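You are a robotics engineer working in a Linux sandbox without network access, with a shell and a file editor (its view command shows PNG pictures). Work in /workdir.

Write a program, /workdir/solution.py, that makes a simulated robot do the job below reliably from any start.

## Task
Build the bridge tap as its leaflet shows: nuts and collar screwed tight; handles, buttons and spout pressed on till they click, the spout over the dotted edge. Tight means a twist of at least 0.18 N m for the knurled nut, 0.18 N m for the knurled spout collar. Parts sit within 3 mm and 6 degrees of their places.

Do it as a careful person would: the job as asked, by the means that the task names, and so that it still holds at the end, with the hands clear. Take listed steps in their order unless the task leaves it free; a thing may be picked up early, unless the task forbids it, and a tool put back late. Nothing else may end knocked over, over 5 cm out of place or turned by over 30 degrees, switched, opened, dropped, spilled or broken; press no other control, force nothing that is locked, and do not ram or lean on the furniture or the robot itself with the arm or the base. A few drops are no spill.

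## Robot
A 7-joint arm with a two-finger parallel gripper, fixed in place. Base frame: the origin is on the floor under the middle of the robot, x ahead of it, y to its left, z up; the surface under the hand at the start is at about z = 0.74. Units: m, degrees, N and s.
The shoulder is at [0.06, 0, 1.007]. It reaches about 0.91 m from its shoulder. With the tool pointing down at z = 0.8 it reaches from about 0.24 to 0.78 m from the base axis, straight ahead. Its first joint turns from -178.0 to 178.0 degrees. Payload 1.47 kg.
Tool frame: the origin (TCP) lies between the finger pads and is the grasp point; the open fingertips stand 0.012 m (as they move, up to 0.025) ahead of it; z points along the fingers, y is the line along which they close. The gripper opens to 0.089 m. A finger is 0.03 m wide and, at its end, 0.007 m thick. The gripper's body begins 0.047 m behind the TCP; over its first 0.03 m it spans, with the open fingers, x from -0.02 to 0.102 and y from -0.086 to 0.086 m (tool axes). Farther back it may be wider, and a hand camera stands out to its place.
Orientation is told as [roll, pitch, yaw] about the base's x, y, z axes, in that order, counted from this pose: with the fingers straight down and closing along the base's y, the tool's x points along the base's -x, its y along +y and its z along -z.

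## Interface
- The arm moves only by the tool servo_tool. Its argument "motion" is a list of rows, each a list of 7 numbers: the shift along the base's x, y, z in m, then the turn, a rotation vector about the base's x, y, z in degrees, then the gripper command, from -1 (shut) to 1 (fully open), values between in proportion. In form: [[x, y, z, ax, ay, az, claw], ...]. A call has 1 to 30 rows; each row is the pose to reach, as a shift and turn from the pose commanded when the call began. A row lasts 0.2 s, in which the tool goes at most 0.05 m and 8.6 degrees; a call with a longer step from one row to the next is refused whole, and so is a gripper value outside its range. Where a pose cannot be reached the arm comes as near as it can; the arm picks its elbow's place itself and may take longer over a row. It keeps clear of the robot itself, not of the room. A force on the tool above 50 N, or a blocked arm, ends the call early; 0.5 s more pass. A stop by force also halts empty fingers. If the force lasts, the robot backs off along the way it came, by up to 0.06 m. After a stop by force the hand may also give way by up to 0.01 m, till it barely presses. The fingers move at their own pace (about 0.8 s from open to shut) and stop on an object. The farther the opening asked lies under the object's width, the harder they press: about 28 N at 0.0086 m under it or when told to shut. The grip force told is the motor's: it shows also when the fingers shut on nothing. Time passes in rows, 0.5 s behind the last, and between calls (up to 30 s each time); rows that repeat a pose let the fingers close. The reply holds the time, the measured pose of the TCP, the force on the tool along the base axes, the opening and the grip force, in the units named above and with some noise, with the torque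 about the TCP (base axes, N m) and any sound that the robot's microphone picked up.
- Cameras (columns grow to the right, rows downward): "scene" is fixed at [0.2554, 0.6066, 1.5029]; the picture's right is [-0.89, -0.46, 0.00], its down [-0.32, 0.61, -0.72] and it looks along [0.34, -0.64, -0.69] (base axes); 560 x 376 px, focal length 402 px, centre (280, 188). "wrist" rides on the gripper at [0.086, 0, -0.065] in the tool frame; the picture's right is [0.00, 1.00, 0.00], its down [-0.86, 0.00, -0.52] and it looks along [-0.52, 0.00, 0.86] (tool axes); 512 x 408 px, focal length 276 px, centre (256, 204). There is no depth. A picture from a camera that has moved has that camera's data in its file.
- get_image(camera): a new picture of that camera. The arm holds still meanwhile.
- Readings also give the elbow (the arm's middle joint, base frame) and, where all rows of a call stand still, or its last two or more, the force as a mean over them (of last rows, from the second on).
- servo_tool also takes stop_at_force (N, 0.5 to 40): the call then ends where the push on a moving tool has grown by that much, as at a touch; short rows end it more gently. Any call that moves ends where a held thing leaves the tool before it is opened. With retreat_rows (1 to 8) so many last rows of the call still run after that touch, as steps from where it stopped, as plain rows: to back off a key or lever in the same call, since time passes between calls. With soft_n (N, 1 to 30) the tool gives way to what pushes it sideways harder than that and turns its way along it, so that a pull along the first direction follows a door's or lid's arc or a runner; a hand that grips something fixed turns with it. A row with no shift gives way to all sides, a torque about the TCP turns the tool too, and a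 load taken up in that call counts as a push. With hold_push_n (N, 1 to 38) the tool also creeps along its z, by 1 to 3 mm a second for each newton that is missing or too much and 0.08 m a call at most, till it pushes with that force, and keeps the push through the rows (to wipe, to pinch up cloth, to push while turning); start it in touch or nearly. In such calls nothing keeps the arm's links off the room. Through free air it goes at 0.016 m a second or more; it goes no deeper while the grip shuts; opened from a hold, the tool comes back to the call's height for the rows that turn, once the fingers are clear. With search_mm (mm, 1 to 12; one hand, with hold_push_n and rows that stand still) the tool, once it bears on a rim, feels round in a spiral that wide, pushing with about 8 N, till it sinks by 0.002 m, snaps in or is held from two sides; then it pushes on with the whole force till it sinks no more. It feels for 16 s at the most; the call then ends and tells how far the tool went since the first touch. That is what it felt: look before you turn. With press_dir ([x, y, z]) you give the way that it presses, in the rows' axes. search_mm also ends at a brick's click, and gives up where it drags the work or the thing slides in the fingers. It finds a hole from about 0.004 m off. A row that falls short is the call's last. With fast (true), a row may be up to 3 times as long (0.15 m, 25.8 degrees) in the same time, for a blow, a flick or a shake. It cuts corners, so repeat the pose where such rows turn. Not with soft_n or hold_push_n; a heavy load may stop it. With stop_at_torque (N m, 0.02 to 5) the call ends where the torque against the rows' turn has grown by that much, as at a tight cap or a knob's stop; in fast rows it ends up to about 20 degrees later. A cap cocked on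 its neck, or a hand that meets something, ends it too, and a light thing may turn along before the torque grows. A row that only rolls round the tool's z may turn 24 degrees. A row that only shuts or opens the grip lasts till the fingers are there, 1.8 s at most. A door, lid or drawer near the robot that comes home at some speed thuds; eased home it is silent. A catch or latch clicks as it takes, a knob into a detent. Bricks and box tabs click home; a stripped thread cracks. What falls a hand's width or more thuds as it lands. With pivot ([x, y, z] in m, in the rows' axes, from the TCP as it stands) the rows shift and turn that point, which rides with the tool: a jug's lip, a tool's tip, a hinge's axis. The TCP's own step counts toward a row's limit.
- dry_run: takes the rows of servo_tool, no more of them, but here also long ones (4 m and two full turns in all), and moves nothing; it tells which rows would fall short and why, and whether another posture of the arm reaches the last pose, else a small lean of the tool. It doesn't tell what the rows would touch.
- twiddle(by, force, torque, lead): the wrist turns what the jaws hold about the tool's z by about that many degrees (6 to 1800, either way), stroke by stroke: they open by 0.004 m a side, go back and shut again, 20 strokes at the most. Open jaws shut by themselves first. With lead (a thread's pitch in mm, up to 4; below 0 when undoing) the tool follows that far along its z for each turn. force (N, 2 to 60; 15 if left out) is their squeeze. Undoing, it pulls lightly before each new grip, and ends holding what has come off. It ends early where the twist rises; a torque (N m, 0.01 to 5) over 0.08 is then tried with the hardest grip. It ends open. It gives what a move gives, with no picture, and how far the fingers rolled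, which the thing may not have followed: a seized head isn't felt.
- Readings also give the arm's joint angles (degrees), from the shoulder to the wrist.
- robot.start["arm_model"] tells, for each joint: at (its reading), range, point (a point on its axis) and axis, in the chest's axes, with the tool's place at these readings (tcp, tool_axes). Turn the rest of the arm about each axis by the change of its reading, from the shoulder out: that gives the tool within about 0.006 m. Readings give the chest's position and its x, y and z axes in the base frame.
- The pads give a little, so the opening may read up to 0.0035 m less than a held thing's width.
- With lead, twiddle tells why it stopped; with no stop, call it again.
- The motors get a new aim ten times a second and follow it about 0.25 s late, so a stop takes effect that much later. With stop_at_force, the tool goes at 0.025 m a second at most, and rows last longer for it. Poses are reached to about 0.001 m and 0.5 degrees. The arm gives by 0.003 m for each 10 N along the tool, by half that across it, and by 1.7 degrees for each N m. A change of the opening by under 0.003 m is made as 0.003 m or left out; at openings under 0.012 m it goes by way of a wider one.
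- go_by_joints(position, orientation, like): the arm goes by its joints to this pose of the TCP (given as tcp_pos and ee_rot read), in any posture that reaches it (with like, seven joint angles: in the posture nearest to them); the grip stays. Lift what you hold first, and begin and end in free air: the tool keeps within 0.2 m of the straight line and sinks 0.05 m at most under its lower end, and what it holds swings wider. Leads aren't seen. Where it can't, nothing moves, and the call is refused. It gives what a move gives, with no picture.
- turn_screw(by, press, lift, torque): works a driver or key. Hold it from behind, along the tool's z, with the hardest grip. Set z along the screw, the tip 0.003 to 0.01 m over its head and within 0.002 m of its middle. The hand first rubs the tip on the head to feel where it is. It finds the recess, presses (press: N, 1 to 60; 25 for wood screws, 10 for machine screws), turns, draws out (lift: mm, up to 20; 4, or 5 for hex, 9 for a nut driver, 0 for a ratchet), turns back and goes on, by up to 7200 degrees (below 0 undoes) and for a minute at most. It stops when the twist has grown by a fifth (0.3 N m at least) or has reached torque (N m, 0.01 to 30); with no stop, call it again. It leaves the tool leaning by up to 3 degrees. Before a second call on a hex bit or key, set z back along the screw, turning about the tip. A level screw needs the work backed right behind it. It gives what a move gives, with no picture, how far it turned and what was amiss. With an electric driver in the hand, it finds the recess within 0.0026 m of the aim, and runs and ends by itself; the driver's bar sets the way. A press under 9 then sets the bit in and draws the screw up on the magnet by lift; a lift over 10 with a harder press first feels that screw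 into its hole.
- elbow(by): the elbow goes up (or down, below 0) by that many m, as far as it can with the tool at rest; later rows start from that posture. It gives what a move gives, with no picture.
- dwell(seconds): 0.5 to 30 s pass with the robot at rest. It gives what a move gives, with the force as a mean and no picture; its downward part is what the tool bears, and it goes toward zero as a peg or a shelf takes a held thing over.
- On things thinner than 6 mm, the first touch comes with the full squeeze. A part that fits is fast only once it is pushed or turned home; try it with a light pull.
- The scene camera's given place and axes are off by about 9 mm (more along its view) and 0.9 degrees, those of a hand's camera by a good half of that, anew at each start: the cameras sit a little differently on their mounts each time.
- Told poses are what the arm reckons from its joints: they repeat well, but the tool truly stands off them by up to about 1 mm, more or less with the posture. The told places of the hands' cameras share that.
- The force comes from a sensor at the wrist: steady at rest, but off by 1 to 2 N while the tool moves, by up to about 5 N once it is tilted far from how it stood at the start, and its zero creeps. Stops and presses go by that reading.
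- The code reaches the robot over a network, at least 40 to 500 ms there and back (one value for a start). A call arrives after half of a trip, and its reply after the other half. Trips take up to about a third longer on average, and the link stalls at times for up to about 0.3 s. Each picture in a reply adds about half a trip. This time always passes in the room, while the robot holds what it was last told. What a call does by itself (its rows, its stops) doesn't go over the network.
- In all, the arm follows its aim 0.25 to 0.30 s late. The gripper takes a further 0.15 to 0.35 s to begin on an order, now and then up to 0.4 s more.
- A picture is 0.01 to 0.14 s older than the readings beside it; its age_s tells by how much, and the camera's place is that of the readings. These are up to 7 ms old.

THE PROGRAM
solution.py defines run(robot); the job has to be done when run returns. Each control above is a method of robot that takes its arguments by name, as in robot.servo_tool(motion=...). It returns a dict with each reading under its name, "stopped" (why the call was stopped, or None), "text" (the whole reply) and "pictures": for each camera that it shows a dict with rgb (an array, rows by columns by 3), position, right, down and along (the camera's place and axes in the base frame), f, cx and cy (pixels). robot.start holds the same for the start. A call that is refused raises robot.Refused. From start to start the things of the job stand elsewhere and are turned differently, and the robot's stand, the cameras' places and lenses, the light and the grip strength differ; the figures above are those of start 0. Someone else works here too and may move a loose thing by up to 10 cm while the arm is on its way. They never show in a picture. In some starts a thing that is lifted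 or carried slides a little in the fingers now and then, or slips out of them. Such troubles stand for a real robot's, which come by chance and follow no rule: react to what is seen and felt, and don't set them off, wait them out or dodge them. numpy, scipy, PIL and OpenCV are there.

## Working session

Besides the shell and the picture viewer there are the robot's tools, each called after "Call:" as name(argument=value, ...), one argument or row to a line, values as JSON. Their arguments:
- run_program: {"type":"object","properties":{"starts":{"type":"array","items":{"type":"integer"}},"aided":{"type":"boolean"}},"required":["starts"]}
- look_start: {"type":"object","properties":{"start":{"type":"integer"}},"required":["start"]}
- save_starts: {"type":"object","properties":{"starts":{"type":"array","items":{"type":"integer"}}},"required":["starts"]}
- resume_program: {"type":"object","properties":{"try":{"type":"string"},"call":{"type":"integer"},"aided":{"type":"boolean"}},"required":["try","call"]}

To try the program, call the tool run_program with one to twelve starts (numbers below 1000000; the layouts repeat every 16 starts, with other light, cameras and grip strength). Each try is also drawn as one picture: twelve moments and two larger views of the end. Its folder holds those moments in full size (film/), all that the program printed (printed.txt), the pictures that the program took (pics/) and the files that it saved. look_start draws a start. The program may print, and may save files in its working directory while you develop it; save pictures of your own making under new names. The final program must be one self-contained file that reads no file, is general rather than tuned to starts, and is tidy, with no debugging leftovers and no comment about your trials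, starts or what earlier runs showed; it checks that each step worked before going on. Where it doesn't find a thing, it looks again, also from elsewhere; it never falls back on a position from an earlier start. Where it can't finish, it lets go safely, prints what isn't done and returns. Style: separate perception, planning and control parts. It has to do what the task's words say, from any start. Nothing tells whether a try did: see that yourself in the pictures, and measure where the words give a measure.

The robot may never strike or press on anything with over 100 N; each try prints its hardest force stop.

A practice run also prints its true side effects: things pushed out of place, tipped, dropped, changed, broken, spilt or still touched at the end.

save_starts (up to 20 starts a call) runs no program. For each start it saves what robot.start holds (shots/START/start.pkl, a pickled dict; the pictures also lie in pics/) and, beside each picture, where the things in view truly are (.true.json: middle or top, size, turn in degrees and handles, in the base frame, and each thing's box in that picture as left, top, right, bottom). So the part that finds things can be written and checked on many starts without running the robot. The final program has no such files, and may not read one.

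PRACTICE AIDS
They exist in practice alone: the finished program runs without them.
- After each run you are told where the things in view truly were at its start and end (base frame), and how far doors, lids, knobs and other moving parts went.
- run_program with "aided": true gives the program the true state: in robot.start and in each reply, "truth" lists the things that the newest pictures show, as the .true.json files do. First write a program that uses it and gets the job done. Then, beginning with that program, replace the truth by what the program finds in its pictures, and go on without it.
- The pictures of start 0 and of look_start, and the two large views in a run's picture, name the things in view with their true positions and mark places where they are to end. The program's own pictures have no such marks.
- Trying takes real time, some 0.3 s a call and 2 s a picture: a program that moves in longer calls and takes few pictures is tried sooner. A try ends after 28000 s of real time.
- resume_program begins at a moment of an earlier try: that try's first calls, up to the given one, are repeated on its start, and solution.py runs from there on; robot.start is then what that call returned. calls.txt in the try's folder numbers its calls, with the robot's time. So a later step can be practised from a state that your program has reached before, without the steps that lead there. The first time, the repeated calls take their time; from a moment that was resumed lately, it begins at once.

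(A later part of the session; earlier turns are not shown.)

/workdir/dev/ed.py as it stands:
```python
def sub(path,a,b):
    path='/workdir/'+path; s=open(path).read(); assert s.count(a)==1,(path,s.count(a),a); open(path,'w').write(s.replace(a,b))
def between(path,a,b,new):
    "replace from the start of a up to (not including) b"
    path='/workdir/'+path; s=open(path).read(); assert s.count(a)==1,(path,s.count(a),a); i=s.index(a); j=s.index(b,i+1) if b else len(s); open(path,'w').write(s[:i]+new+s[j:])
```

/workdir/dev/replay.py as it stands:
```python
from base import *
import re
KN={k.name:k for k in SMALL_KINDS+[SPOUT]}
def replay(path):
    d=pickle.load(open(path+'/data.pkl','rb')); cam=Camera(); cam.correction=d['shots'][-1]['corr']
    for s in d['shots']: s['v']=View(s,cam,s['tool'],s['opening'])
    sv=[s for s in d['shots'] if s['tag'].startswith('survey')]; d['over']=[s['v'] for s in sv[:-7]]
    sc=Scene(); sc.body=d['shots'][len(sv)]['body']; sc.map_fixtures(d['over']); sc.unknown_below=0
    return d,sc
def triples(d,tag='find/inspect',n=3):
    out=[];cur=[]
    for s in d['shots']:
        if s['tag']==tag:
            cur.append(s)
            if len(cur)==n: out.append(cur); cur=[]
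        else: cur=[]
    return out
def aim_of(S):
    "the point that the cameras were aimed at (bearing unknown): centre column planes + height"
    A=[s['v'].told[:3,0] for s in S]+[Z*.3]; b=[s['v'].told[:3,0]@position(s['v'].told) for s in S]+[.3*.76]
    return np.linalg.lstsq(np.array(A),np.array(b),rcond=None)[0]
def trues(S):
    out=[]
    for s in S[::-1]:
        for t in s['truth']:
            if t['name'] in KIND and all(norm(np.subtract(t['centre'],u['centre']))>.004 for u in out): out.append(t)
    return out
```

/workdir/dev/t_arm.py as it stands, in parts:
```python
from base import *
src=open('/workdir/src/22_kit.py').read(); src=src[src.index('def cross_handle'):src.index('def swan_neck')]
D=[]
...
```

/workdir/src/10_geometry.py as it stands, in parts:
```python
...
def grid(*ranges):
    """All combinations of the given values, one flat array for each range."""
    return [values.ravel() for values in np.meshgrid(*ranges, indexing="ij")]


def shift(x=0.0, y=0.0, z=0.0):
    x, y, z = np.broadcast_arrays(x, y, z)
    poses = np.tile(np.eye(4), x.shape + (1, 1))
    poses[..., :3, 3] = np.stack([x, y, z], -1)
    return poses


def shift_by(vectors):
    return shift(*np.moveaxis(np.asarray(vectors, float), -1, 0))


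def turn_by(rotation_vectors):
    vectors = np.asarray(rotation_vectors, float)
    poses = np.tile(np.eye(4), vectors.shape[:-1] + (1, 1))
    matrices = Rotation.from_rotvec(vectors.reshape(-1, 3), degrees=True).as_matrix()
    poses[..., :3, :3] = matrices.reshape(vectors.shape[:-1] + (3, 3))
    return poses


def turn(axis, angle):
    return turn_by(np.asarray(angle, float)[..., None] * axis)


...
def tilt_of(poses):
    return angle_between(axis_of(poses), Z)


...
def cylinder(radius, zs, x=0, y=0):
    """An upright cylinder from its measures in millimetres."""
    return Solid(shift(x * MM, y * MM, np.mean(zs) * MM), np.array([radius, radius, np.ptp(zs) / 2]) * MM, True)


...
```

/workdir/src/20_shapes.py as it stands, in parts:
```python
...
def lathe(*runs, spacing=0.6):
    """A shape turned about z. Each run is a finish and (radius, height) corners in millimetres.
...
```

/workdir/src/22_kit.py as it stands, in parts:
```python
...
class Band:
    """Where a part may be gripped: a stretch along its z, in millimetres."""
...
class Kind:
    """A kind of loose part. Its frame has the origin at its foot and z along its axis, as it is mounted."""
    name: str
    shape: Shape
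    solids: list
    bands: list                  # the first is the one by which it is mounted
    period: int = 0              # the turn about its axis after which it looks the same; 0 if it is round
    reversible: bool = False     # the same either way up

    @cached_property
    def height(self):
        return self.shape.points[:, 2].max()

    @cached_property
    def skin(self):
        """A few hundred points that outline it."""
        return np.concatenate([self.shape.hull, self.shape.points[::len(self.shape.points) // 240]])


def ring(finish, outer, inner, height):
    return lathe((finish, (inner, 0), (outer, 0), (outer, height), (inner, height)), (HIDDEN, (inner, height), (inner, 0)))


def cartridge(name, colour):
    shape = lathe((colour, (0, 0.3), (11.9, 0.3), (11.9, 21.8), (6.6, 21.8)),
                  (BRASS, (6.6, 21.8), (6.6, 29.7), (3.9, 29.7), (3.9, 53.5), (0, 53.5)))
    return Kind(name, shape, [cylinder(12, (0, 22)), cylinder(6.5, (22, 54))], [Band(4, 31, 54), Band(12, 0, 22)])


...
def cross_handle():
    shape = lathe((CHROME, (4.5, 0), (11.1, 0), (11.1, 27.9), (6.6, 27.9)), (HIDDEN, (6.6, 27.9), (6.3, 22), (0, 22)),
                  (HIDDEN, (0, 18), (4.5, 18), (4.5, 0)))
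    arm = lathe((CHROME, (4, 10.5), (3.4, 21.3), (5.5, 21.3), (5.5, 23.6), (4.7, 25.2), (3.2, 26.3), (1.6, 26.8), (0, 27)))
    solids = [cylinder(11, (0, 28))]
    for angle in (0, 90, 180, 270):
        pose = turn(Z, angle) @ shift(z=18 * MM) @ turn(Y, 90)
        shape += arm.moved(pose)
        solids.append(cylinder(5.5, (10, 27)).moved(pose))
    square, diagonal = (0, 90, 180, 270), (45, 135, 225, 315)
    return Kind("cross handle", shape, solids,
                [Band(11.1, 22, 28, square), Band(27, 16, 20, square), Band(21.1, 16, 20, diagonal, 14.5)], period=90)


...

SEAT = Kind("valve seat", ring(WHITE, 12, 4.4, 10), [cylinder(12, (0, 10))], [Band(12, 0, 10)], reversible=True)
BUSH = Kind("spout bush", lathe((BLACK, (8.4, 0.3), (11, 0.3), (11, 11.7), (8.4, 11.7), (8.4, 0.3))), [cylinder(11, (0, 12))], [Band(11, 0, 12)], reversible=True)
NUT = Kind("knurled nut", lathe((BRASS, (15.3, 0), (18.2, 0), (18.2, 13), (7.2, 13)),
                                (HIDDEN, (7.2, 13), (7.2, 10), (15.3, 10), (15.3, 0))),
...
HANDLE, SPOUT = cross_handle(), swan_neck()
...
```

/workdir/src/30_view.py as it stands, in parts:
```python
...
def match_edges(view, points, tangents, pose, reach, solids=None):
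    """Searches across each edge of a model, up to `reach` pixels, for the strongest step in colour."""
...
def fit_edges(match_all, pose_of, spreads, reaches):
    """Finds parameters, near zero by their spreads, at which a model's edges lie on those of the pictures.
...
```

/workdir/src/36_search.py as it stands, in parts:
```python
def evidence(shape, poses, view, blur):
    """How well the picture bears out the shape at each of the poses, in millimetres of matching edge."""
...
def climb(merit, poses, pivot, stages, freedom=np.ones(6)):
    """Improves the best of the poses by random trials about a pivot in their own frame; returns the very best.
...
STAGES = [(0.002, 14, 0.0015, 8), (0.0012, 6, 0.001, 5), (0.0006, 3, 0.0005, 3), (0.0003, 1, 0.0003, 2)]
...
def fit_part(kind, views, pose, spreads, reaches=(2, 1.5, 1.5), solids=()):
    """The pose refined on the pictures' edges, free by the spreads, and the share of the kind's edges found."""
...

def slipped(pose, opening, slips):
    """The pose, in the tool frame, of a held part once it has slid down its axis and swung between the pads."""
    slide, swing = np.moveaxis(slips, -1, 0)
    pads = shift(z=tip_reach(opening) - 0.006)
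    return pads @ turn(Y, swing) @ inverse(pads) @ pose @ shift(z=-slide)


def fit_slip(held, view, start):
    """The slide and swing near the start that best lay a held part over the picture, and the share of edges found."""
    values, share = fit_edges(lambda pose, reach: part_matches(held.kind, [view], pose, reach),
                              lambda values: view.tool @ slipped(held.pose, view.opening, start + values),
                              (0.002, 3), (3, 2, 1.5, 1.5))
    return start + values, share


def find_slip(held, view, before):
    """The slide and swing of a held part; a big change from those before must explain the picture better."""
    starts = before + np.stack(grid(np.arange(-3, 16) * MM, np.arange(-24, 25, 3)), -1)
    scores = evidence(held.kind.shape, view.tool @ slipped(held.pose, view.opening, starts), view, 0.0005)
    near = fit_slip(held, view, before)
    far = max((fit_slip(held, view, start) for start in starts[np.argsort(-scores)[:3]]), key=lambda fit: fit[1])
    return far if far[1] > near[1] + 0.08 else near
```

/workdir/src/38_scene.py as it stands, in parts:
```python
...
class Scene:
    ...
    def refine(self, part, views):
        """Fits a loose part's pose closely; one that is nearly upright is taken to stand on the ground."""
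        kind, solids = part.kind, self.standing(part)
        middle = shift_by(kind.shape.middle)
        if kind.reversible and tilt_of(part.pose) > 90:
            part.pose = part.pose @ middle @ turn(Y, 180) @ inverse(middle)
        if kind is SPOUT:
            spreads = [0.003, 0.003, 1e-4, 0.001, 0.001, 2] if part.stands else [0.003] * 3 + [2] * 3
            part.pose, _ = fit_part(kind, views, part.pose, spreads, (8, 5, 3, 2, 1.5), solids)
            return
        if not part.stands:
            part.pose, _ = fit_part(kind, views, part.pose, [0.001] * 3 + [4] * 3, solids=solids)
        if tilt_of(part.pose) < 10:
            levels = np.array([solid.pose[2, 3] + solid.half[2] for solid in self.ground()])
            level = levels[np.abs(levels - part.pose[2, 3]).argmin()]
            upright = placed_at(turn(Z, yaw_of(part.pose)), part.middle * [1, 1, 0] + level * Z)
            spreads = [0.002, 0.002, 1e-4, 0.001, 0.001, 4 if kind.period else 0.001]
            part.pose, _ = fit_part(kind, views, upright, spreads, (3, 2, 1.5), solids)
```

```bash
cd /workdir; cat src/70_control.py src/80_observer.py
```

```text
# ======================================================================================
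# Control
# ======================================================================================

class Arm:
    """The robot's controls in terms of poses. `aim` follows the pose last commanded."""

    def __init__(self, robot, kinematics):
        self.robot = robot
        self.kinematics = kinematics
        self.reading = robot.start
        self.aim = self.pose
        self.asked_opening = self.opening
        self.clicked = False
        self.held = None             # the Part in the hand, with its pose in the tool frame
        self.grasp = None
        self.lost = None             # a Part that has left the fingers, with the pose where that was noticed

    @property
    def pose(self):
        pose = shift_by(self.reading["tcp_pos"])
        pose[:3, :3] = Rotation.from_euler("xyz", self.reading["ee_rot"], degrees=True).as_matrix()
        return pose @ DOWN

    @property
    def joints(self):
        return np.array(self.reading["joint angles"], float)

    @property
    def opening(self):
        return self.reading["gripper_width"]

    @property
    def force(self):
        return np.array(self.reading.get("mean force", self.reading["force"]), float)

    def _note(self, reading):
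        self.reading = reading
        self.clicked |= any(line.startswith("heard") and ("snap" in line or "click" in line)
                            for line in reading["text"].splitlines())

    def follow(self, waypoints, goal):
        """Goes through the joint waypoints to the goal pose, in hops that stay close to the planned path."""
        hops = []
        for a, b in zip(waypoints, waypoints[1:]):
            count = int(max(np.abs(b - a)[:6].max() / 40, abs(b - a)[6] / 170)) + 1
            hops.extend(np.linspace(a, b, count + 1)[1:])
        poses = self.kinematics.forward(np.array(hops))[0]
        poses[-1] = goal
        for joints, pose in zip(hops, poses):
            angles = Rotation.from_matrix((pose @ DOWN)[:3, :3]).as_euler("xyz", degrees=True)
            try:
                self._note(self.robot.go_by_joints(position=position(pose).tolist(), orientation=angles.tolist(),
                                                   like=joints.tolist()))
                self.aim = pose
            except self.robot.Refused:
                self.slide(pose, 0.03)
            if self.reading["stopped"]:
                self.aim = self.pose
                raise Setback(f"the arm was stopped on its way: {self.reading['stopped']}")

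    def slide(self, goal, stride=0.01, guard=None, hold=0):
        """Goes straight to the goal, stride by stride. With a guard force, tells whether it touched on the way."""
        whole = step_between(self.aim, goal)
        count = int(max(norm(whole[:3]) / stride, norm(whole[3:]) / 6)) + 1
        poses = nudged(self.aim, whole * np.r_[np.arange(1, count + 1) / count, np.ones(hold)][:, None])
        claw = float(np.clip(2 * self.asked_opening / FULL_OPENING - 1, -1, 1))
        options = {"stop_at_force": guard} if guard else {}
        for first in range(0, len(poses), 30):
            start, batch = self.aim, poses[first:first + 30]
            rows = [step + [claw] for step in step_between(start, batch).tolist()]
            self._note(self.robot.servo_tool(motion=rows, **options))
            self.aim = batch[-1]
            if self.reading["stopped"] or "out of reach" in self.reading["text"]:
                step = step_between(start, batch[-1])
                share = (position(self.pose) - position(start)) @ step[:3] / max(step[:3] @ step[:3], 1e-12)
                self.aim = nudged(start, step * np.clip(share, 0, 1))
                if guard and "as much as was asked" in (self.reading["stopped"] or ""):
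                    return True
                self.aim = self.pose
                raise Setback(f"a straight move fell short: {self.reading['stopped'] or 'out of reach'}")
        return False

    def rest(self, rows=3):
        """Holds still till the readings are steady."""
        self.slide(self.aim, hold=rows - 1)

    def steer(self, goal, stride=0.01, guard=None, hold=0):
        """Like slide, but aims off by the servo's present error, so that the measured pose comes to the goal."""
        return self.slide(nudged(self.aim, step_between(self.pose, goal)), stride, guard, hold)

    def settle(self, goal, stride=0.01):
        for _ in range(3):
            self.steer(goal, stride, hold=3)
            if norm(position(self.pose) - position(goal)) < 0.00025:
                break

    def rise(self, height):
        self.slide(shift(z=height) @ self.aim, 0.008, hold=1)

    def withdraw(self, distance):
        self.slide(self.aim @ shift(z=-distance), 0.008, hold=1)

    def feel_down(self, depth, stride=0.002):
        """Goes down gently, and tells whether it touched something."""
        return self.slide(shift(z=-depth) @ self.aim, stride, guard=3, hold=1)

    def open_to(self, opening):
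        self.asked_opening, self.held = min(opening, FULL_OPENING), None
        for _ in range(3):
            self.slide(self.aim)
            if abs(self.opening - self.asked_opening) < 0.003:
                break

    def grip(self, kind, grasp):
        self.asked_opening = 0
        self.slide(self.aim)
        self.rest()
        self.held, self.grasp = Part(kind, inverse(grasp.pose)), grasp
        self.check_hold()

    def check_hold(self):
        if self.held and not -0.0045 < self.opening - self.grasp.width < 0.003:
            self.lost, self.held = Part(self.held.kind, self.pose @ self.held.pose), None
            raise Setback(f"the {self.lost.kind.name} is not in the fingers as it should be")

    def points(self):
        """Points on the hand and on what it holds, in the tool frame."""
        points = hand_points(self.opening)
        return np.concatenate([points, apply(self.held.pose, self.held.kind.skin)]) if self.held else points

    def press(self, most, lowest):
        """Pushes straight down, harder and harder, till a click, the force `most` or the TCP height `lowest`."""
        line, force = self.aim, 8

        def level():
            return shift(z=self.pose[2, 3] - line[2, 3]) @ line

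        for _ in range(24):
            height = self.pose[2, 3]
            self.slide(nudged(level(), self.kinematics.give(self.joints, -force * Z)), 0.003, hold=3)
            stuck = height - self.pose[2, 3] < 0.001
            if self.clicked or self.pose[2, 3] < lowest or (stuck and force >= most):
                break
            force = min(force + 6 * stuck, most)
        self.slide(level(), 0.006, hold=2)

    def screw(self, torque, pitch, most_turns):
        """Screws down what is between the fingers; tells by how many turns it became tight, or None."""
        rolled = 0
        while rolled < 360 * most_turns:
            self._note(self.robot.twiddle(by=360, force=20, lead=pitch, torque=torque))
            self.aim, self.asked_opening, self.held = self.pose, self.opening, None
            rolled += max(abs(self.reading["fingers rolled"]), 90)
            if "rose to the torque asked" in (self.reading["stopped"] or ""):
                return rolled / 360
        return None

    def picture(self):
        return self.robot.get_image(camera="wrist")["pictures"]["wrist"]


class Mover:
    """Moves the arm along planned paths, and picks parts up and puts them down."""

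    def __init__(self, arm, paths):
        self.arm = arm
        self.paths = paths
        self.scene = paths.scene

    def travel(self, goal):
        waypoints = self.paths.route(self.arm.joints, goal, self.arm.points(), self.scene.solids())
        if waypoints is None:
            raise Setback("there is no clear way for the arm")
        self.arm.follow(waypoints, goal)
        self.arm.rest()
        self.arm.check_hold()

    def take(self, part, grasp):
        """From the standoff: comes up to the part and grips it."""
        tool = part.pose @ grasp.pose
        self.arm.settle(tool @ shift(z=-0.04))
        if self.arm.steer(tool @ shift(z=-0.001), 0.005, guard=6, hold=3):
            raise Setback(f"the hand met something on its way to the {part.kind.name}")
        self.arm.settle(tool, 0.002)
        self.scene.loose.remove(part)
        self.arm.grip(part.kind, grasp)

    def lift(self):
        self.arm.rise(GraspPlanner.STANDOFF)
        self.arm.check_hold()

    def put_down(self, place):
        """From above the place: lowers the held part till it is there or touches, lets go and withdraws."""
        held = self.arm.held
        tool = place @ inverse(held.pose)
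        if not self.arm.steer(shift(z=0.008) @ tool, 0.005, guard=5, hold=3):
            self.arm.feel_down(self.arm.pose[2, 3] - tool[2, 3] + 0.0005)
        self.scene.loose.append(Part(held.kind, self.arm.pose @ held.pose, np.inf))
        self.arm.open_to(self.arm.grasp.opening)
        self.arm.withdraw(GraspPlanner.STANDOFF)

class Observer:
    """Takes the camera to where it can see, and keeps the scene up to date."""

    OVERVIEW = [(0, 0), (-0.1, -0.3), (0.12, -0.3), (0.16, 0), (0.12, 0.28), (-0.1, 0.3), (-0.14, 0)]

    def __init__(self, mover):
        self.mover = mover
        self.arm, self.paths, self.scene = mover.arm, mover.paths, mover.scene
        self.camera = Camera()
        self.slip_at_grip = None

    def snap(self):
        return View(self.arm.picture(), self.camera, self.arm.pose, self.arm.opening)

    def look(self, target, distance, slant, count=1, subject=None, earlier=()):
        """Pictures of the target from up to `count` different sides, with the fingers opened out of the way."""
        views, sights = [], [unit(target - position(view.pose)) for view in earlier]
        for _ in range(count + 2):
            points = self.arm.points() if self.arm.held else np.concatenate([self.arm.points(), hand_points(FULL_OPENING)])
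            tool = self.paths.viewpoint(target, distance, points, self.arm.joints, sights, slant, subject)
            if tool is None:
                break
            sights.append(unit(target - apply(tool, CAMERA_PLACE[None])[0]))
            if self.paths.route(self.arm.joints, tool, self.arm.points(), self.scene.solids()) is not None:
                self.mover.travel(tool)
                if not self.arm.held and self.arm.asked_opening < FULL_OPENING:
                    self.arm.open_to(FULL_OPENING)
                views.append(self.snap())
            if len(views) == count:
                break
        return views

    def look_over(self, frame, places, distance):
        return [view for x, y in places for view in self.look(position(frame @ shift(x, y)), distance, 5)]

    def survey(self):
        """Finds the tap, then everything around it, and calibrates the camera on the way."""
        self.arm.rise(max(0, self.scene.unknown_below + 0.07 - self.arm.pose[2, 3]))
        self.scene.body, views = self._find_body()
        views += self.look_over(self.scene.body, self.OVERVIEW, 0.4)
        self.scene.body, _ = fit_body(views, self.scene.body, (6, 4, 2), (0.008, 0.008, 0.008, 3))
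        self.scene.map_fixtures(views)
        self.scene.unknown_below = self.scene.board[2, 3] + 0.06
        near = self.look(position(self.scene.body @ shift(z=0.11)), 0.18, 33, 3)
        for side, slant in product((RED_SIDE, BLUE_SIDE), (10, 35)):
            near += self.look(position(self.scene.body @ shift(0, side * MM, 0.11)), 0.15, slant, earlier=near[-3:])
        self.scene.body, share = calibrate(self.camera, near, self.scene.body)
        if share < 0.3:
            raise Setback("the pictures of the tap's body don't agree")
        self.scene.map_fixtures(views)
        self.scene.map_parts(views)
        self.scene.unknown_below = 0

    def _find_body(self):
        """Looks first where the scene camera points, then all over the arm's reach."""
        fixed = self.arm.robot.start["pictures"]["scene"]
        eye, along = np.array(fixed["position"]), np.array(fixed["along"])
        first = eye + along * (NOMINAL_BOARD_HEIGHT - eye[2]) / along[2]
        ring = position(turn(Z, [0, -30, 30, -60, 60, -15, 15, -45, 45]) @ shift(0.62, 0, NOMINAL_BOARD_HEIGHT))
        views = []
        for target in [first, first, *ring]:
            views += self.look(target, 0.4, 15, earlier=views[-1:])
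            body = find_body(views[-3:], NOMINAL_BOARD_HEIGHT)
            if body is not None:
                return body, views
        raise Setback("the tap's body is not to be seen")

    def find(self, kind):
        """A loose part of that kind, looked at from close by just now."""
        for spread in (1, 1.6, None):
            for _ in range(8):
                likely = [part for part in self.scene.loose if part.kind is kind
                          or not part.views and part.evidence.get(kind, 0) > 0.5 * part.evidence.get(part.kind, 0)]
                if not likely:
                    break
                part = self.inspect(min(likely, key=lambda part: (
                    part.kind is not kind, tilt_of(part.pose) / 300 + norm(part.middle - self.paths.kinematics.shoulder))))
                if part and part.kind is kind:
                    return part
            if spread:
                self.sweep(spread)
        raise Unfinished(f"no {kind.name} is to be found")

    def sweep(self, spread):
        """Looks over the board and its surroundings once more, from lower down."""
        lengthwise = np.linspace(-0.34, 0.34, 5) * np.sqrt(spread)
        places = [(-0.12 * spread, y) for y in lengthwise] + [(0.11, y) for y in lengthwise[::-1]]
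        self.scene.map_parts(self.look_over(self.scene.board, places, 0.26 * np.sqrt(spread)))

    def inspect(self, guess):
        """Looks at a part from three sides; returns what truly lies there, if anything does."""
        if guess.kind is SPOUT:
            return self._inspect_spout(guess)
        views = self.look(guess.middle, 0.16, 30, 3, guess)
        if not views:
            raise Setback(f"the camera can't get near the {guess.kind.name}")
        self.scene.loose.remove(guess)
        part = self.scene.identify(views, guess.middle)
        if part:
            part.views = views
            self.scene.refine(part, views)
            self.scene.loose.append(part)
        self.scene.map_parts(views)
        return part if part in self.scene.loose else None

    def _inspect_spout(self, spout):
        """The spout is looked for where it was last, and then as lying farther and farther around there."""
        for reach in (0, 0.14, 0.28):
            if reach:
                views = self.look(spout.middle, 0.3 + reach / 2, 15, 3, spout)
                spout.pose, _ = recognise_spout(views, spout.middle * [1, 1, 0] + self.scene.board[2, 3] * Z,
                                                self.scene.ground(), reach)
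            spout.views = self.look(spout.middle, 0.26, 45 if spout.stands else 25, 3, spout)
            before = spout.pose
            self.scene.refine(spout, spout.views)
            if fit_part(SPOUT, spout.views, spout.pose, [1e-4] * 6, [1.5], self.scene.standing(spout))[1] > 0.25:
                self.scene.loose = [part for part in self.scene.loose
                                    if part is spout or distance_to(spout.solids, part.middle) > 0.005]
                return spout
            spout.pose = before
        raise Unfinished("the spout is not to be found")

    def search_below(self, lost):
        """Looks from well above for a part that has left the fingers."""
        spot = lost.middle * [1, 1, 0] + (self.scene.board[2, 3] + 0.01) * Z
        if lost.kind is SPOUT:
            self.scene.loose.append(Part(SPOUT, shift_by(spot) @ turn(X, 90) @ shift_by(-SPOUT.shape.middle)))
        else:
            self.scene.map_parts(self.look(spot, 0.3, 15, 3))

    def confirm(self, part):
        """A last look at a part from the standoff: it must still be there."""
        view = self.snap()
        shown = [evidence(part.kind.shape, part.pose[None], each, 0.001)[0] for each in [view] + part.views]
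        if view.shows(part.middle[None], self.scene.standing(part))[0] and shown[0] < 0.3 * np.mean(shown[1:]):
            if part.kind is not SPOUT:
                self.scene.loose.remove(part)
                self.scene.map_parts([view])
            raise Setback(f"the {part.kind.name} is no longer where it was")
        self.scene.refine(part, part.views + [view])

    def locate_body(self, view):
        """Refines the body's pose on one picture, taken from the posture in which the arm is to work."""
        hiding = [solid for part in self.scene.mounted for solid in moved(part.solids, self.scene.body)]
        if self.arm.held:
            hiding += moved(self.arm.held.solids, view.tool)
        body, share = fit_body([view], self.scene.body, (4, 3, 2, 1.5), (0.002, 0.002, 0.0001, 0.5), hiding)
        if share < 0.3:
            raise Setback("the tap's body is not where it was")
        self.scene.body = body

    def note_grip(self):
        """Looks at the part just gripped, so that later pictures can be compared with this one."""
        self.slip_at_grip, _ = fit_slip(self.arm.held, self.snap(), np.zeros(2))

    def locate_held(self, view):
        """Finds how the held part has slipped in the fingers; it must still be held straight and well."""
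        held = self.arm.held
        slide, swing = find_slip(held, view, self.slip_at_grip)[0] - self.slip_at_grip
        if abs(swing) * held.kind.height < 0.05:
            swing = 0
        held.pose = slipped(held.pose, view.opening, np.array([slide, swing]))
        if abs(swing) > 9 or abs(slide) > 0.008:
            raise Setback(f"the {held.kind.name} has slipped in the fingers")
```

```bash
cd /workdir; cat src/90_job.py; cat dev/harness.py; cat solution.py; cat dev/t_x.py dev/st2.py dev/ed.py
```

```text
# ======================================================================================
# Job
# ======================================================================================

LET_GO, PRESS, CLICK, SCREW = "let go", "press", "click", "screw"


@dataclass(eq=False)
class Step:
    """One part to mount. Measures are in millimetres; heights are those of the part's foot over the board."""
    kind: Kind
    side: float
    tips: float          # how high above its foot the fingertips take the part
    brink: float         # where it would stand on top instead of going in or over
    entered: float       # below which it is surely going in or over
    home: float
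    fastening: str
    yaw: float = 0.0

    @property
    def name(self):
        return f"{self.kind.name} ({ {RED_SIDE: 'red side', MIDDLE: 'middle', BLUE_SIDE: 'blue side'}[self.side]})"

    @property
    def place(self):
        return shift(0, self.side * MM, self.home * MM) @ turn(Z, self.yaw)


def both_sides(red_kind, blue_kind, *measures):
    return [Step(red_kind, RED_SIDE, *measures), Step(blue_kind, BLUE_SIDE, *measures)]


LEAFLET = [*both_sides(SEAT, SEAT, 4.5, 114, 111.5, 82, LET_GO),
           *both_sides(RED_CARTRIDGE, BLUE_CARTRIDGE, 32, 114, 110, 92, PRESS),
           *both_sides(NUT, NUT, 2, 113.5, 111.3, 104, SCREW),
           *both_sides(SHROUD, SHROUD, 3, 117, 104, 100, LET_GO),
           *both_sides(HANDLE, HANDLE, 23.5, 146, 143, 130, CLICK),
           *both_sides(RED_BUTTON, BLUE_BUTTON, 6.5, 158, 155.8, 152, CLICK),
           Step(BUSH, MIDDLE, 6.5, 124, 124, 119, PRESS),
           Step(COLLAR, MIDDLE, 8, 123, 120.8, 114, SCREW),
           Step(SPOUT, MIDDLE, 0, 135, 131, 95, CLICK, yaw=180)]


class Builder:
    """Works through the leaflet."""

    TRIES = 6
    HOVER = 0.04
    TIGHT = 0.26           # N m, with a margin over what the task asks
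    THREAD_PITCH = 1.5     # mm
    PECKS = np.concatenate([[np.zeros(3)]] + [radius * MM * turn(Z, np.arange(count) * 360 / count)[:, :3, 0]
                                              for radius, count in ((0.8, 6), (1.6, 10), (2.5, 12))])

    def __init__(self, robot):
        kinematics = Kinematics(robot.start)
        self.scene = Scene()
        self.arm = Arm(robot, kinematics)
        self.paths = Pathfinder(kinematics, self.scene)
        self.grasps = GraspPlanner(self.paths)
        self.mover = Mover(self.arm, self.paths)
        self.observer = Observer(self.mover)
        self.to_do = list(LEAFLET)

    def build(self):
        self.keep_trying(self.observer.survey)
        while self.to_do:
            step = self.to_do[0]
            self.keep_trying(self.mount, step)
            print(f"mounted: {step.name}")
            self.to_do.pop(0)

    def keep_trying(self, action, *arguments):
        for _ in range(self.TRIES):
            try:
                return action(*arguments)
            except Setback as setback:
                print(f"trying again, as {setback}")
                self.recover()
        raise Unfinished("too many tries went wrong")

    def recover(self):
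        """Gets the hand clear and empty, and looks for anything that it has lost."""
        for _ in range(3):
            try:
                if self.arm.held:
                    self.arm.check_hold()
                    self.arm.rise(0.03)
                    self.lay_aside()
                else:
                    self.arm.open_to(self.arm.opening + 0.008)
                    self.arm.withdraw(0.04)
                lost, self.arm.lost = self.arm.lost, None
                return lost and self.observer.search_below(lost)
            except Setback as setback:
                print(f"while getting clear, {setback}")
        raise Unfinished("the hand can't get clear")

    def lay_aside(self):
        held = self.arm.held
        attitude = turn(X, 90) @ shift(y=0.012) if held.kind is SPOUT else np.eye(4)
        place = self.grasps.free_place(held.kind, attitude, replace(self.arm.grasp, pose=inverse(held.pose)))
        if place is None:
            raise Unfinished(f"there is no room to put the {held.kind.name} down")
        self.carry_to(place)

    def mount(self, step):
        self.fetch(step)
        line = self.hover_over(step)
        self.insert(step, line)
        self.fasten(step, line)
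        self.scene.mounted.append(Part(step.kind, step.place))
        self.verify(step)

    # Fetching

    def fetch(self, step):
        """Gets the step's part into the hand, first standing it within easy reach if need be."""
        for _ in range(6):
            part = self.observer.find(step.kind)
            if step.kind is SPOUT:
                grasp = self.grasps.slanted(part, self.scene.body @ step.place)
            else:
                grasp = self.grasps.upright(part, step.tips * MM, self.arm.joints) if part.stands else None
            if grasp:
                return self.pick(part, grasp)
            self.restand(part)
        raise Setback(f"the {step.kind.name} won't stand")

    def pick(self, part, grasp):
        self.arm.open_to(grasp.opening)
        self.mover.travel(part.pose @ grasp.pose @ shift(z=-GraspPlanner.STANDOFF))
        self.observer.confirm(part)
        self.mover.take(part, grasp)
        self.observer.note_grip()
        self.mover.lift()

    def restand(self, part):
        """Puts the part, or else a thing that is in the way of it, down on open ground."""
        plan = self.grasps.restanding(part)
        if plan is None:
            part = self.observer.inspect(self.hindrance(part))
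            plan = part and self.grasps.restanding(part)
        if plan is None:
            raise Setback("a part that is in the way can't be moved")
        grasp, place = plan
        self.pick(part, grasp)
        self.carry_to(place)

    def hindrance(self, part):
        """The loose thing without which the part could be taken."""
        loose = self.scene.loose
        others = [other for other in loose if other is not part
                  and distance_to(other.solids, part.middle, 1) < (0.3 if other.kind is SPOUT else 0.07)]
        try:
            for other in sorted(others, key=lambda other: other.kind is SPOUT):
                self.scene.loose = [each for each in loose if each is not other]
                if self.grasps.restanding(part):
                    return other
        finally:
            self.scene.loose = loose
        raise Unfinished(f"the {part.kind.name} is out of reach")

    def carry_to(self, place):
        self.mover.travel(shift(z=GraspPlanner.STANDOFF) @ place @ inverse(self.arm.held.pose))
        self.mover.put_down(place)

    # Mounting

    def hover_over(self, step):
        """Brings the held part over its place; returns the tool pose at which the part would be home."""
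        lift = (step.brink - step.home) * MM + self.HOVER
        sunk = self.release_height(step) - step.home * MM
        place = self.grasps.mounting_pose(step.kind, self.arm.grasp, shift(z=sunk) @ self.scene.body @ step.place,
                                          lift - sunk, self.arm.joints)
        if place is None:
            raise Setback(f"the hand has no room to mount the {step.name}")
        place = inverse(self.scene.body) @ shift(z=-sunk) @ place
        self.mover.travel(shift(z=lift) @ self.scene.body @ place @ self.arm.grasp.pose)
        view = self.observer.snap()
        self.observer.locate_held(view)
        self.observer.locate_body(view)
        return self.scene.body @ place @ inverse(self.arm.held.pose)

    @staticmethod
    def release_height(step):
        """How low the fingers can bring the part: one that goes into a socket drops the rest of the way."""
        return (step.brink - step.tips if step.kind is SEAT else step.home) * MM

    def insert(self, step, home):
        """Lowers the part into or over its socket, trying a little to the sides where it stands on the brink."""
        self.arm.clicked = False
        brink = shift(z=(step.brink - step.home) * MM) @ home
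        entered = home[2, 3] + (step.entered - step.home) * MM
        lowest = home[2, 3] + self.release_height(step) - step.home * MM - 0.002
        self.arm.settle(placed_at(home, position(home) + (self.arm.pose[2, 3] - home[2, 3]) * Z))
        if self.arm.steer(shift(z=0.006) @ brink, 0.004, guard=4, hold=3):
            raise Setback(f"the {step.kind.name} touched too early")
        for peck in self.PECKS:
            self.arm.settle(shift_by(peck + 0.002 * Z) @ brink)
            self.arm.feel_down(self.arm.pose[2, 3] - lowest, 0.0015)
            self.arm.check_hold()
            if self.arm.pose[2, 3] < entered:
                return
            self.arm.slide(shift(z=brink[2, 3] + 0.002 - self.arm.pose[2, 3]) @ self.arm.aim, 0.004, hold=3)
        raise Setback(f"the {step.kind.name} won't go on")

    def fasten(self, step, home):
        opening = self.arm.grasp.opening
        if step.fastening == SCREW:
            self.arm.screw(self.TIGHT, self.THREAD_PITCH, 8)
        else:
            if step.fastening != LET_GO:
                self.arm.press(38 if step.kind is SPOUT else 30, home[2, 3] - (0.012 if step.kind is SPOUT else 0.003))
            self.arm.open_to(opening)
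        self.arm.withdraw(GraspPlanner.STANDOFF)
        if step.fastening in (PRESS, CLICK) and not self.arm.clicked and step.kind is not SPOUT:
            self.press_on_top(step)

    def press_on_top(self, step):
        """Presses a part home with the shut fingertips; tells by how much it then stands too high."""
        top = position(self.scene.body @ step.place) + (step.kind.height + tip_reach(0)) * Z
        self.arm.open_to(0)
        self.arm.settle(placed_at(self.arm.pose, top + 0.025 * Z))
        self.arm.feel_down(0.027)
        self.arm.press(40, top[2] - 0.003)
        excess = self.arm.pose[2, 3] - top[2]
        self.arm.withdraw(0.03)
        return excess

    def verify(self, step):
        target = apply(self.scene.body @ step.place, step.kind.shape.middle[None])[0]
        self.observer.look(target, 0.25 if step.kind is SPOUT else 0.16, 10 if step.kind in (SEAT, BUSH) else 40, 2)


def run(robot):
    builder = Builder(robot)
    try:
        builder.build()
    except Unfinished as reason:
        print(f"stopped, as {reason}; not done: {', '.join(step.name for step in builder.to_do)}")
# development wrapper: runs src/*.py with tracing and saves every view
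import sys,glob,pickle,time,traceback,functools,os
G=globals()
for f in sorted(glob.glob('/workdir/src/*.py')): exec(compile(open(f).read(),f,'exec'),G)
np.set_printoptions(precision=1,suppress=True,linewidth=200)
S=dict(shots=[],b=None,truth={},calls=0,depth=0)
def fmt(v):
    if isinstance(v,Part): return '<%s %s tilt %.0f %s>'%(v.kind.name,(v.middle*1e3).round(1),tilt_of(v.pose),'e%.0f'%v.evidence)
    if isinstance(v,(Step,Kind)): return v.name
    if isinstance(v,Grasp): return '<g w%.0f/%.0f lean %.0f>'%(v.width*1e3,v.opening*1e3,lean_of(v.pose))
    if isinstance(v,View): return 'view'
    if isinstance(v,np.ndarray) and v.shape==(4,4): return '%s t%.0f y%.0f'%((position(v)*1e3).round(1),tilt_of(v),yaw_of(v))
    if isinstance(v,np.ndarray): return '' if v.size==7 else str((v*1e3).round(1))
    if isinstance(v,(tuple,list)): return '('+', '.join(map(fmt,v))+')'
    if isinstance(v,float): return '%.4f'%v
    return str(v)
def state():
    a=S['b'].arm; r=a.reading
    return 'tcp %s w%.1f F%s'%((position(a.pose)*1e3).round(1),a.opening*1e3,a.force.round(0))
def trace(cls,name,st=False):
    f=getattr(cls,name)
    @functools.wraps(f)
    def g(self,*a,**k):
        t=time.process_time(); c=S['calls']
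        try: r=f(self,*a,**k)
        except (Setback,Unfinished) as e:
            print('#%d %ds %s(%s) !! %s | %s'%(S['calls'],S['b'].arm.reading['time_s'],name,', '.join(map(fmt,a)),e,state())); raise
        print('#%d %ds %s(%s) -> %s %s%s'%(S['calls'],S['b'].arm.reading['time_s'],name,', '.join(map(fmt,a)),fmt(r) if r is not None else '',state() if st else '',' cpu%.0f'%(time.process_time()-t) if time.process_time()-t>4 else '')); return r
    setattr(cls,name,g)
for n in('feel_down','press','screw','grip'): trace(Arm,n,True)
for n in('upright','restanding','slanted'): trace(GraspPlanner,n)
for n in('inspect','sweep','survey','search_below'): trace(Observer,n)
for n in('hover_over','hindrance','press_on_top'): trace(Builder,n)
trace(Mover,'put_down',True)
_snap=Observer.snap
def snap(self):
    v=_snap(self); fr=[f.name for f in traceback.extract_stack() if '/src/' in f.filename]; b=S['b']
    tag=[n for n in fr if n not in('look','look_over','keep_trying','build','run','mount','fetch')]
    S['shots'].append(dict(S['pic'],tag='/'.join(tag),tool=v.tool,opening=v.opening,truth=S['last_truth'],step=len(LEAFLET)-len(b.to_do),corr=self.camera.correction.copy(),body=b.scene.body,call=S['calls'],
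        held=b.arm.held and (b.arm.held.kind.name,b.arm.held.pose.copy()),joints=b.arm.joints)); return v
Observer.snap=snap
TN={'valve seat':'seat','red cartridge':'red tap','blue cartridge':'blue tap','knurled nut':'nut','valve shroud':'shroud','cross handle':'handle','red button':'red index','blue button':'blue index','spout bush':'bush','spout collar':'collar','spout':'swan'}
def true_near(p,name=None):
    T=[t for t in S['last_truth'] or [] if not t['name'].startswith('tap ') and (name is None or TN[name] in t['name'])]
    if not T: return 'true ?'
    t=min(T,key=lambda t:norm(np.array(t['centre'])-p)); return ' TRUE %s d%s tilt %s yaw %s'%(t['name'] if name is None else '',((np.array(t['centre'])-p)*1e3).round(1),t.get('tilt'),t.get('yaw'))
def after(cls,name,msg):
    f=getattr(cls,name)
    def g(self,*a,**k):
        b=S['b']; pre=(b.scene.body,b.arm.held and b.arm.held.pose.copy())
        try: return f(self,*a,**k)
        finally: print('   ',name,msg(b,pre,*a))
    setattr(cls,name,g)
K=np.array([1e3,1e3,1e3,1,1,1])
after(Observer,'locate_body',lambda b,pre,v:step_between(pre[0],b.scene.body)*K)
after(Observer,'locate_held',lambda b,pre,v:'%s ref %s %s'%(step_between(pre[1],b.arm.held.pose)*K,b.observer.slip_at_grip*[1e3,1],true_near(apply(v.tool,b.arm.held.middle[None])[0],b.arm.held.kind.name)))
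after(Observer,'confirm',lambda b,pre,p:fmt(p)+true_near(p.middle))
after(Builder,'verify',lambda b,pre,s:true_near(apply(b.scene.body@s.place,s.kind.shape.middle[None])[0],s.kind.name))
class Spy:
    def __init__(s,r): s.r=r; s.start=r.start; s.Refused=r.Refused
    def __getattr__(s,n):
        def g(**k):
            S['calls']+=1
            try: r=getattr(s.r,n)(**k)
            except s.r.Refused as e: print('   REFUSED',n,str(e)[:200]); raise
            if n=='get_image': S['pic']=r['pictures']['wrist']; S['last_truth']=r.get('truth')
            h=[l for l in r['text'].splitlines() if l.startswith('heard') or 'out of reach' in l]
            if h or (r.get('stopped') and 'as much as was asked' not in r['stopped']): print('   #%d'%S['calls'],n,r.get('stopped'),h,r.get('fingers rolled',''))
            return r
        return g
FIRST=G.get('FIRST',0); VERBOSE=G.get('VERBOSE',())
_survey=Observer.survey
def survey(self):
    _survey(self); b=S['b']
    while len(LEAFLET)-len(b.to_do)<FIRST:
        st=b.to_do.pop(0); b.scene.mounted.append(Part(st.kind,st.place))
Observer.survey=survey
_slide=Arm.slide
def slide(self,*a,**k):
    r=_slide(self,*a,**k)
    if sys._getframe(1).f_code.co_name in VERBOSE: print('      ',sys._getframe(1).f_code.co_name,state(),np.round(self.reading['wrist_torque'],2).tolist())
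    return r
Arm.slide=slide
_init=Builder.__init__
def init(self,robot): _init(self,robot); S['b']=self
Builder.__init__=init
_run=run
def run(robot):
    out=sys.stdout; sys.stdout=open('log.txt','w',buffering=1); err=''
    try: _run(Spy(robot))
    except Exception as e: traceback.print_exc(file=sys.stdout); err=repr(e)
    finally:
        pickle.dump(dict(shots=S['shots'],start=robot.start),open('data.pkl','wb')); sys.stdout=out
        L=open('log.txt').read().splitlines(); print('mounted',sum(l.startswith('mounted') for l in L),'retries',sum(l.startswith('trying') for l in L),[l[:100] for l in L if l.startswith('stopped')],err)
exec(compile(open('/workdir/dev/harness.py').read(),'/workdir/dev/harness.py','exec'))
from replay import *
for st in map(int,sys.argv[1:]):
    d,sc=replay(f'runs/021_start{st}'); ver={S[0]['step']:S for S in triples(d,'verify',2)}
    def test(i,S,lab):
        step=LEAFLET[i]; sc.body=S[0]['body']; sc.mounted=[Part(s.kind,s.place) for s in LEAFLET[:i]]; W=[s['v'] for s in S]; home=sc.body@step.place
        if step.kind is SEAT:
            print(st,lab,'seat_in 0 0 0 0 %.2f 0 0 0 0 0 0 0'%seat_shows(W[0],home)); home=shift(z=.02)@home
            if lab!='absent' and (st,i)!=(67,1): lab='absent'
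        a,sa,b,sb=find_on_socket(step.kind,W,home,(step.brink-step.home)*MM+.004 if step.kind is not SEAT else .016,sc.tap())
        f=lambda P:'%.1f %.1f %.1f %.1f'%(norm((position(P)-position(home))[:2])*1e3,(P[2,3]-home[2,3])*1e3,tilt_of(P),abs(wrapped(yaw_of(P)-yaw_of(home),step.kind.period)) if step.kind.period else 0)
        e=lambda P:np.mean([evidence(step.kind.shape,P[None],v,.0005)[0] for v in W])
        print(st,lab,step.kind.name.split()[-1],f(a),'%.2f %.0f'%(sa,e(a)),f(b),'%.2f %.0f'%(sb,e(b)))
    for i,S in ver.items():
        test(i,S,'present'); n=[j for j in range(i+1,15) if LEAFLET[j].side==LEAFLET[i].side]
        if n: test(n[0],S,'absent')
    sv=[s for s in d['shots'] if s['tag']=='survey']
    test(0,sv[-4:-2],'absent'); test(1,sv[-2:],'absent'); test(12,sv[-7:-5],'absent')
import sys,collections,numpy as np
D=collections.defaultdict(list)
for l in sys.stdin:
    w=l.split(); D[w[2],w[1]].append([float(x) for x in w[3:]])
np.set_printoptions(precision=2,suppress=True,linewidth=200)
for k in sorted(D):
    a=np.array(D[k]); print(k,len(a)); 
    if k[1]=='present': print('  min',a.min(0)); print('  max',a.max(0))
    else: print('  share near/far, ev',a.max(0)[[4,10,5,11]], np.sort(a[:,4])[-3:])
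def sub(path,a,b):
    path='/workdir/'+path; s=open(path).read(); assert s.count(a)==1,(path,s.count(a),a); open(path,'w').write(s.replace(a,b))
def between(path,a,b,new):
    "replace from the start of a up to (not including) b"
    path='/workdir/'+path; s=open(path).read(); assert s.count(a)==1,(path,s.count(a),a); i=s.index(a); j=s.index(b,i+1) if b else len(s); open(path,'w').write(s[:i]+new+s[j:])
```

```bash
cd /workdir/dev; cat > /tmp/e1.py <<'EOF'
from ed import *
K='src/22_kit.py'
sub(K,'''    reversible: bool = False     # the same either way up
''','''    two_faced: bool = False      # looks the same either way up, but for a small chamfer at its foot
''')
sub(K,'''    @cached_property
    def skin(self):''','''    @property
    def flip(self):
        """The pose, in its own frame, in which it fills the same space upside down."""
        return shift(z=self.height) @ turn(X, 180)

    @cached_property
    def skin(self):''')
between(K,'def ring(finish','def cartridge(','')
between(K,'SEAT = Kind(','NUT = Kind(','''SEAT = Kind("valve seat", lathe((WHITE, (4.4, 0), (11, 0), (12, 1), (12, 10), (4.4, 10)), (HIDDEN, (4.4, 10), (4.4, 0))),
            [cylinder(12, (0, 10))], [Band(12, 0, 10)], two_faced=True)
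BUSH = Kind("spout bush",
            lathe((BLACK, (8.8, 0), (10.1, 0), (11, 0.9), (11, 12), (8.8, 12), (8.2, 11.4), (8.2, 0.6), (8.8, 0))),
            [cylinder(11, (0, 12))], [Band(11, 0, 12)], two_faced=True)
''')
sub(K,"[Band(11.1, 22, 28, square), Band(27","[Band(11.1, 22, 28), Band(27")
sub('src/36_search.py','kind.reversible','kind.two_faced')
between('src/36_search.py','def slipped(','def slipped(pose' if False else '    """The pose, in the tool frame, of a held','''def share_in_place(kind, views, pose, solids=()):
    """The share of the kind's edges that the pictures show where that pose puts them."""
    return fit_part(kind, views, pose, [0.0003] * 3 + [0.5] * 3, (1.5, 1.5), solids)[1]


def is_upside_down(part, views, solids):
    """Whether a two-faced part that seems to stand has its chamfer on top."""
    spreads = [0.001, 0.001, 0.0003, 0.5, 0.5, 0.001]
    upright, flipped = (fit_part(part.kind, views, pose, spreads, solids=solids)[1]
                        for pose in (part.pose, part.pose @ part.kind.flip))
    return upright < flipped + 0.035


def find_on_socket(kind, views, home, rise, solids):
    """Where a part sits between its home and `rise` above that, and the share of its edges found there."""
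    spreads = [0.001] * 3 + [2] * 3
    near = fit_part(kind, views, home, spreads, solids=solids)
    height, yaw = grid(np.arange(0, rise, 0.002), np.arange(0, kind.period or 1, 7.5))
    tilts = np.concatenate([[np.eye(4)], turn_by(14 * turn(Z, np.arange(0, 360, 60))[:, :3, 0])])
    seeds = (home @ shift(z=height) @ turn(Z, yaw))[:, None] @ tilts
    pose, _ = climb(lambda poses, blur: np.mean([evidence(kind.shape, poses, view, blur) for view in views], 0),
                    seeds.reshape(-1, 4, 4), kind.shape.middle, STAGES[1:])
    return near + fit_part(kind, views, pose, spreads, solids=solids)


def seat_shows(view, home):
    """The share of a seat's bore that a picture from above shows at the bottom of its socket."""
    radial = turn(Z, np.arange(0, 360, 10))[:, :3, 0]
    points = 0.0044 * radial + SEAT.height * Z
    return fit_edges(lambda pose, reach: [match_edges(view, points, np.cross(Z, radial), pose, reach)],
                     lambda values: shift(*values) @ home, (0.0006, 0.0006), (2, 1.5, 1.5))[1]


def slipped(pose, opening, slips):
''')
between('src/36_search.py','def find_slip(',None,'''def find_slip(held, view, before):
    """The slide and swing of a held part; a big change from those before must explain the picture better."""
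    starts = before + np.stack(grid(np.arange(-3, 16) * MM, np.arange(-24, 25, 3)), -1)
    scores = evidence(held.kind.shape, view.tool @ slipped(held.pose, view.opening, starts), view, 0.0005)
    near = fit_slip(held, view, before)
    far = max((fit_slip(held, view, start) for start in starts[np.argsort(-scores)[:3]]), key=lambda fit: fit[1])
    return far[0] if far[1] > near[1] + 0.1 else near[0]
''')
S='src/38_scene.py'
between(S,'        middle = shift_by(kind.shape.middle)\n        if kind.reversible','        if kind is SPOUT:\n            spreads','''        if kind.two_faced and tilt_of(part.pose) > 90:
            part.pose = part.pose @ kind.flip
''')
EOF
python3 /tmp/e1.py && cat replay.py && (OMP_NUM_THREADS=1 python3 t_x.py 72 75 67 64 > /tmp/x1.txt 2>&1 & OMP_NUM_THREADS=1 python3 t_x.py 76 77 65 66 > /tmp/x2.txt 2>&1; wait; tail -3 /tmp/x1.txt /tmp/x2.txt; cat /tmp/x1.txt /tmp/x2.txt | python3 st2.py); ls ../runs | grep 021
```

```text
021_start64
021_start65
021_start67
021_start68
021_start69
021_start71
021_start72
021_start73
021_start75
021_start76
021_start77
021_start79Traceback (most recent call last):
  File "/tmp/e1.py", line 1, in <module>
    from ed import *
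ModuleNotFoundError: No module named 'ed'
```

```bash
cd /workdir/dev; export PYTHONPATH=/workdir/dev; python3 /tmp/e1.py && cat replay.py && (OMP_NUM_THREADS=1 python3 t_x.py 72 75 67 64 69 71 > /tmp/x1.txt 2>&1 & OMP_NUM_THREADS=1 python3 t_x.py 76 77 65 68 73 79 > /tmp/x2.txt 2>&1; wait; tail -n 3 /tmp/x1.txt /tmp/x2.txt; cat /tmp/x1.txt /tmp/x2.txt | python3 st2.py)
```

```text
from base import *
import re
KN={k.name:k for k in SMALL_KINDS+[SPOUT]}
def replay(path):
    d=pickle.load(open(path+'/data.pkl','rb')); cam=Camera(); cam.correction=d['shots'][-1]['corr']
    for s in d['shots']: s['v']=View(s,cam,s['tool'],s['opening'])
    sv=[s for s in d['shots'] if s['tag'].startswith('survey')]; d['over']=[s['v'] for s in sv[:-7]]
    sc=Scene(); sc.body=d['shots'][len(sv)]['body']; sc.map_fixtures(d['over']); sc.unknown_below=0
    return d,sc
def triples(d,tag='find/inspect',n=3):
    out=[];cur=[]
    for s in d['shots']:
        if s['tag']==tag:
            cur.append(s)
            if len(cur)==n: out.append(cur); cur=[]
        else: cur=[]
    return out
def aim_of(S):
    "the point that the cameras were aimed at (bearing unknown): centre column planes + height"
    A=[s['v'].told[:3,0] for s in S]+[Z*.3]; b=[s['v'].told[:3,0]@position(s['v'].told) for s in S]+[.3*.76]
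    return np.linalg.lstsq(np.array(A),np.array(b),rcond=None)[0]
def trues(S):
    out=[]
    for s in S[::-1]:
        for t in s['truth']:
            if t['name'] in KIND and all(norm(np.subtract(t['centre'],u['centre']))>.004 for u in out): out.append(t)
    return out
==> /tmp/x1.txt <==
  File "/workdir/src/00_head.py", line 18, in <module>
    import cv2
ModuleNotFoundError: No module named 'cv2'

==> /tmp/x2.txt <==
  File "/workdir/src/00_head.py", line 18, in <module>
    import cv2
ModuleNotFoundError: No module named 'cv2'Traceback (most recent call last):
  File "/workdir/dev/st2.py", line 4, in <module>
    w=l.split(); D[w[2],w[1]].append([float(x) for x in w[3:]])
                                      ~~~~~^^^
ValueError: could not convert string to float: 'call'
```

```bash
cd /workdir/dev; (OMP_NUM_THREADS=1 python3 t_x.py 72 75 67 64 69 71 > /tmp/x1.txt 2>&1 & OMP_NUM_THREADS=1 python3 t_x.py 76 77 65 68 73 79 > /tmp/x2.txt 2>&1; wait; tail -n 3 /tmp/x1.txt /tmp/x2.txt; cat /tmp/x1.txt /tmp/x2.txt | python3 st2.py)
```

```text
==> /tmp/x1.txt <==
    d=pickle.load(open(path+'/data.pkl','rb')); cam=Camera(); cam.correction=d['shots'][-1]['corr']
                  ~~~~^^^^^^^^^^^^^^^^^^^^^^^
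FileNotFoundError: [Errno 2] No such file or directory: 'runs/021_start71/data.pkl'

==> /tmp/x2.txt <==
    d=pickle.load(open(path+'/data.pkl','rb')); cam=Camera(); cam.correction=d['shots'][-1]['corr']
                  ~~~~^^^^^^^^^^^^^^^^^^^^^^^
FileNotFoundError: [Errno 2] No such file or directory: 'runs/021_start68/data.pkl'Traceback (most recent call last):
  File "/workdir/dev/st2.py", line 4, in <module>
    w=l.split(); D[w[2],w[1]].append([float(x) for x in w[3:]])
                                      ~~~~~^^^
ValueError: could not convert string to float: 'call'
```

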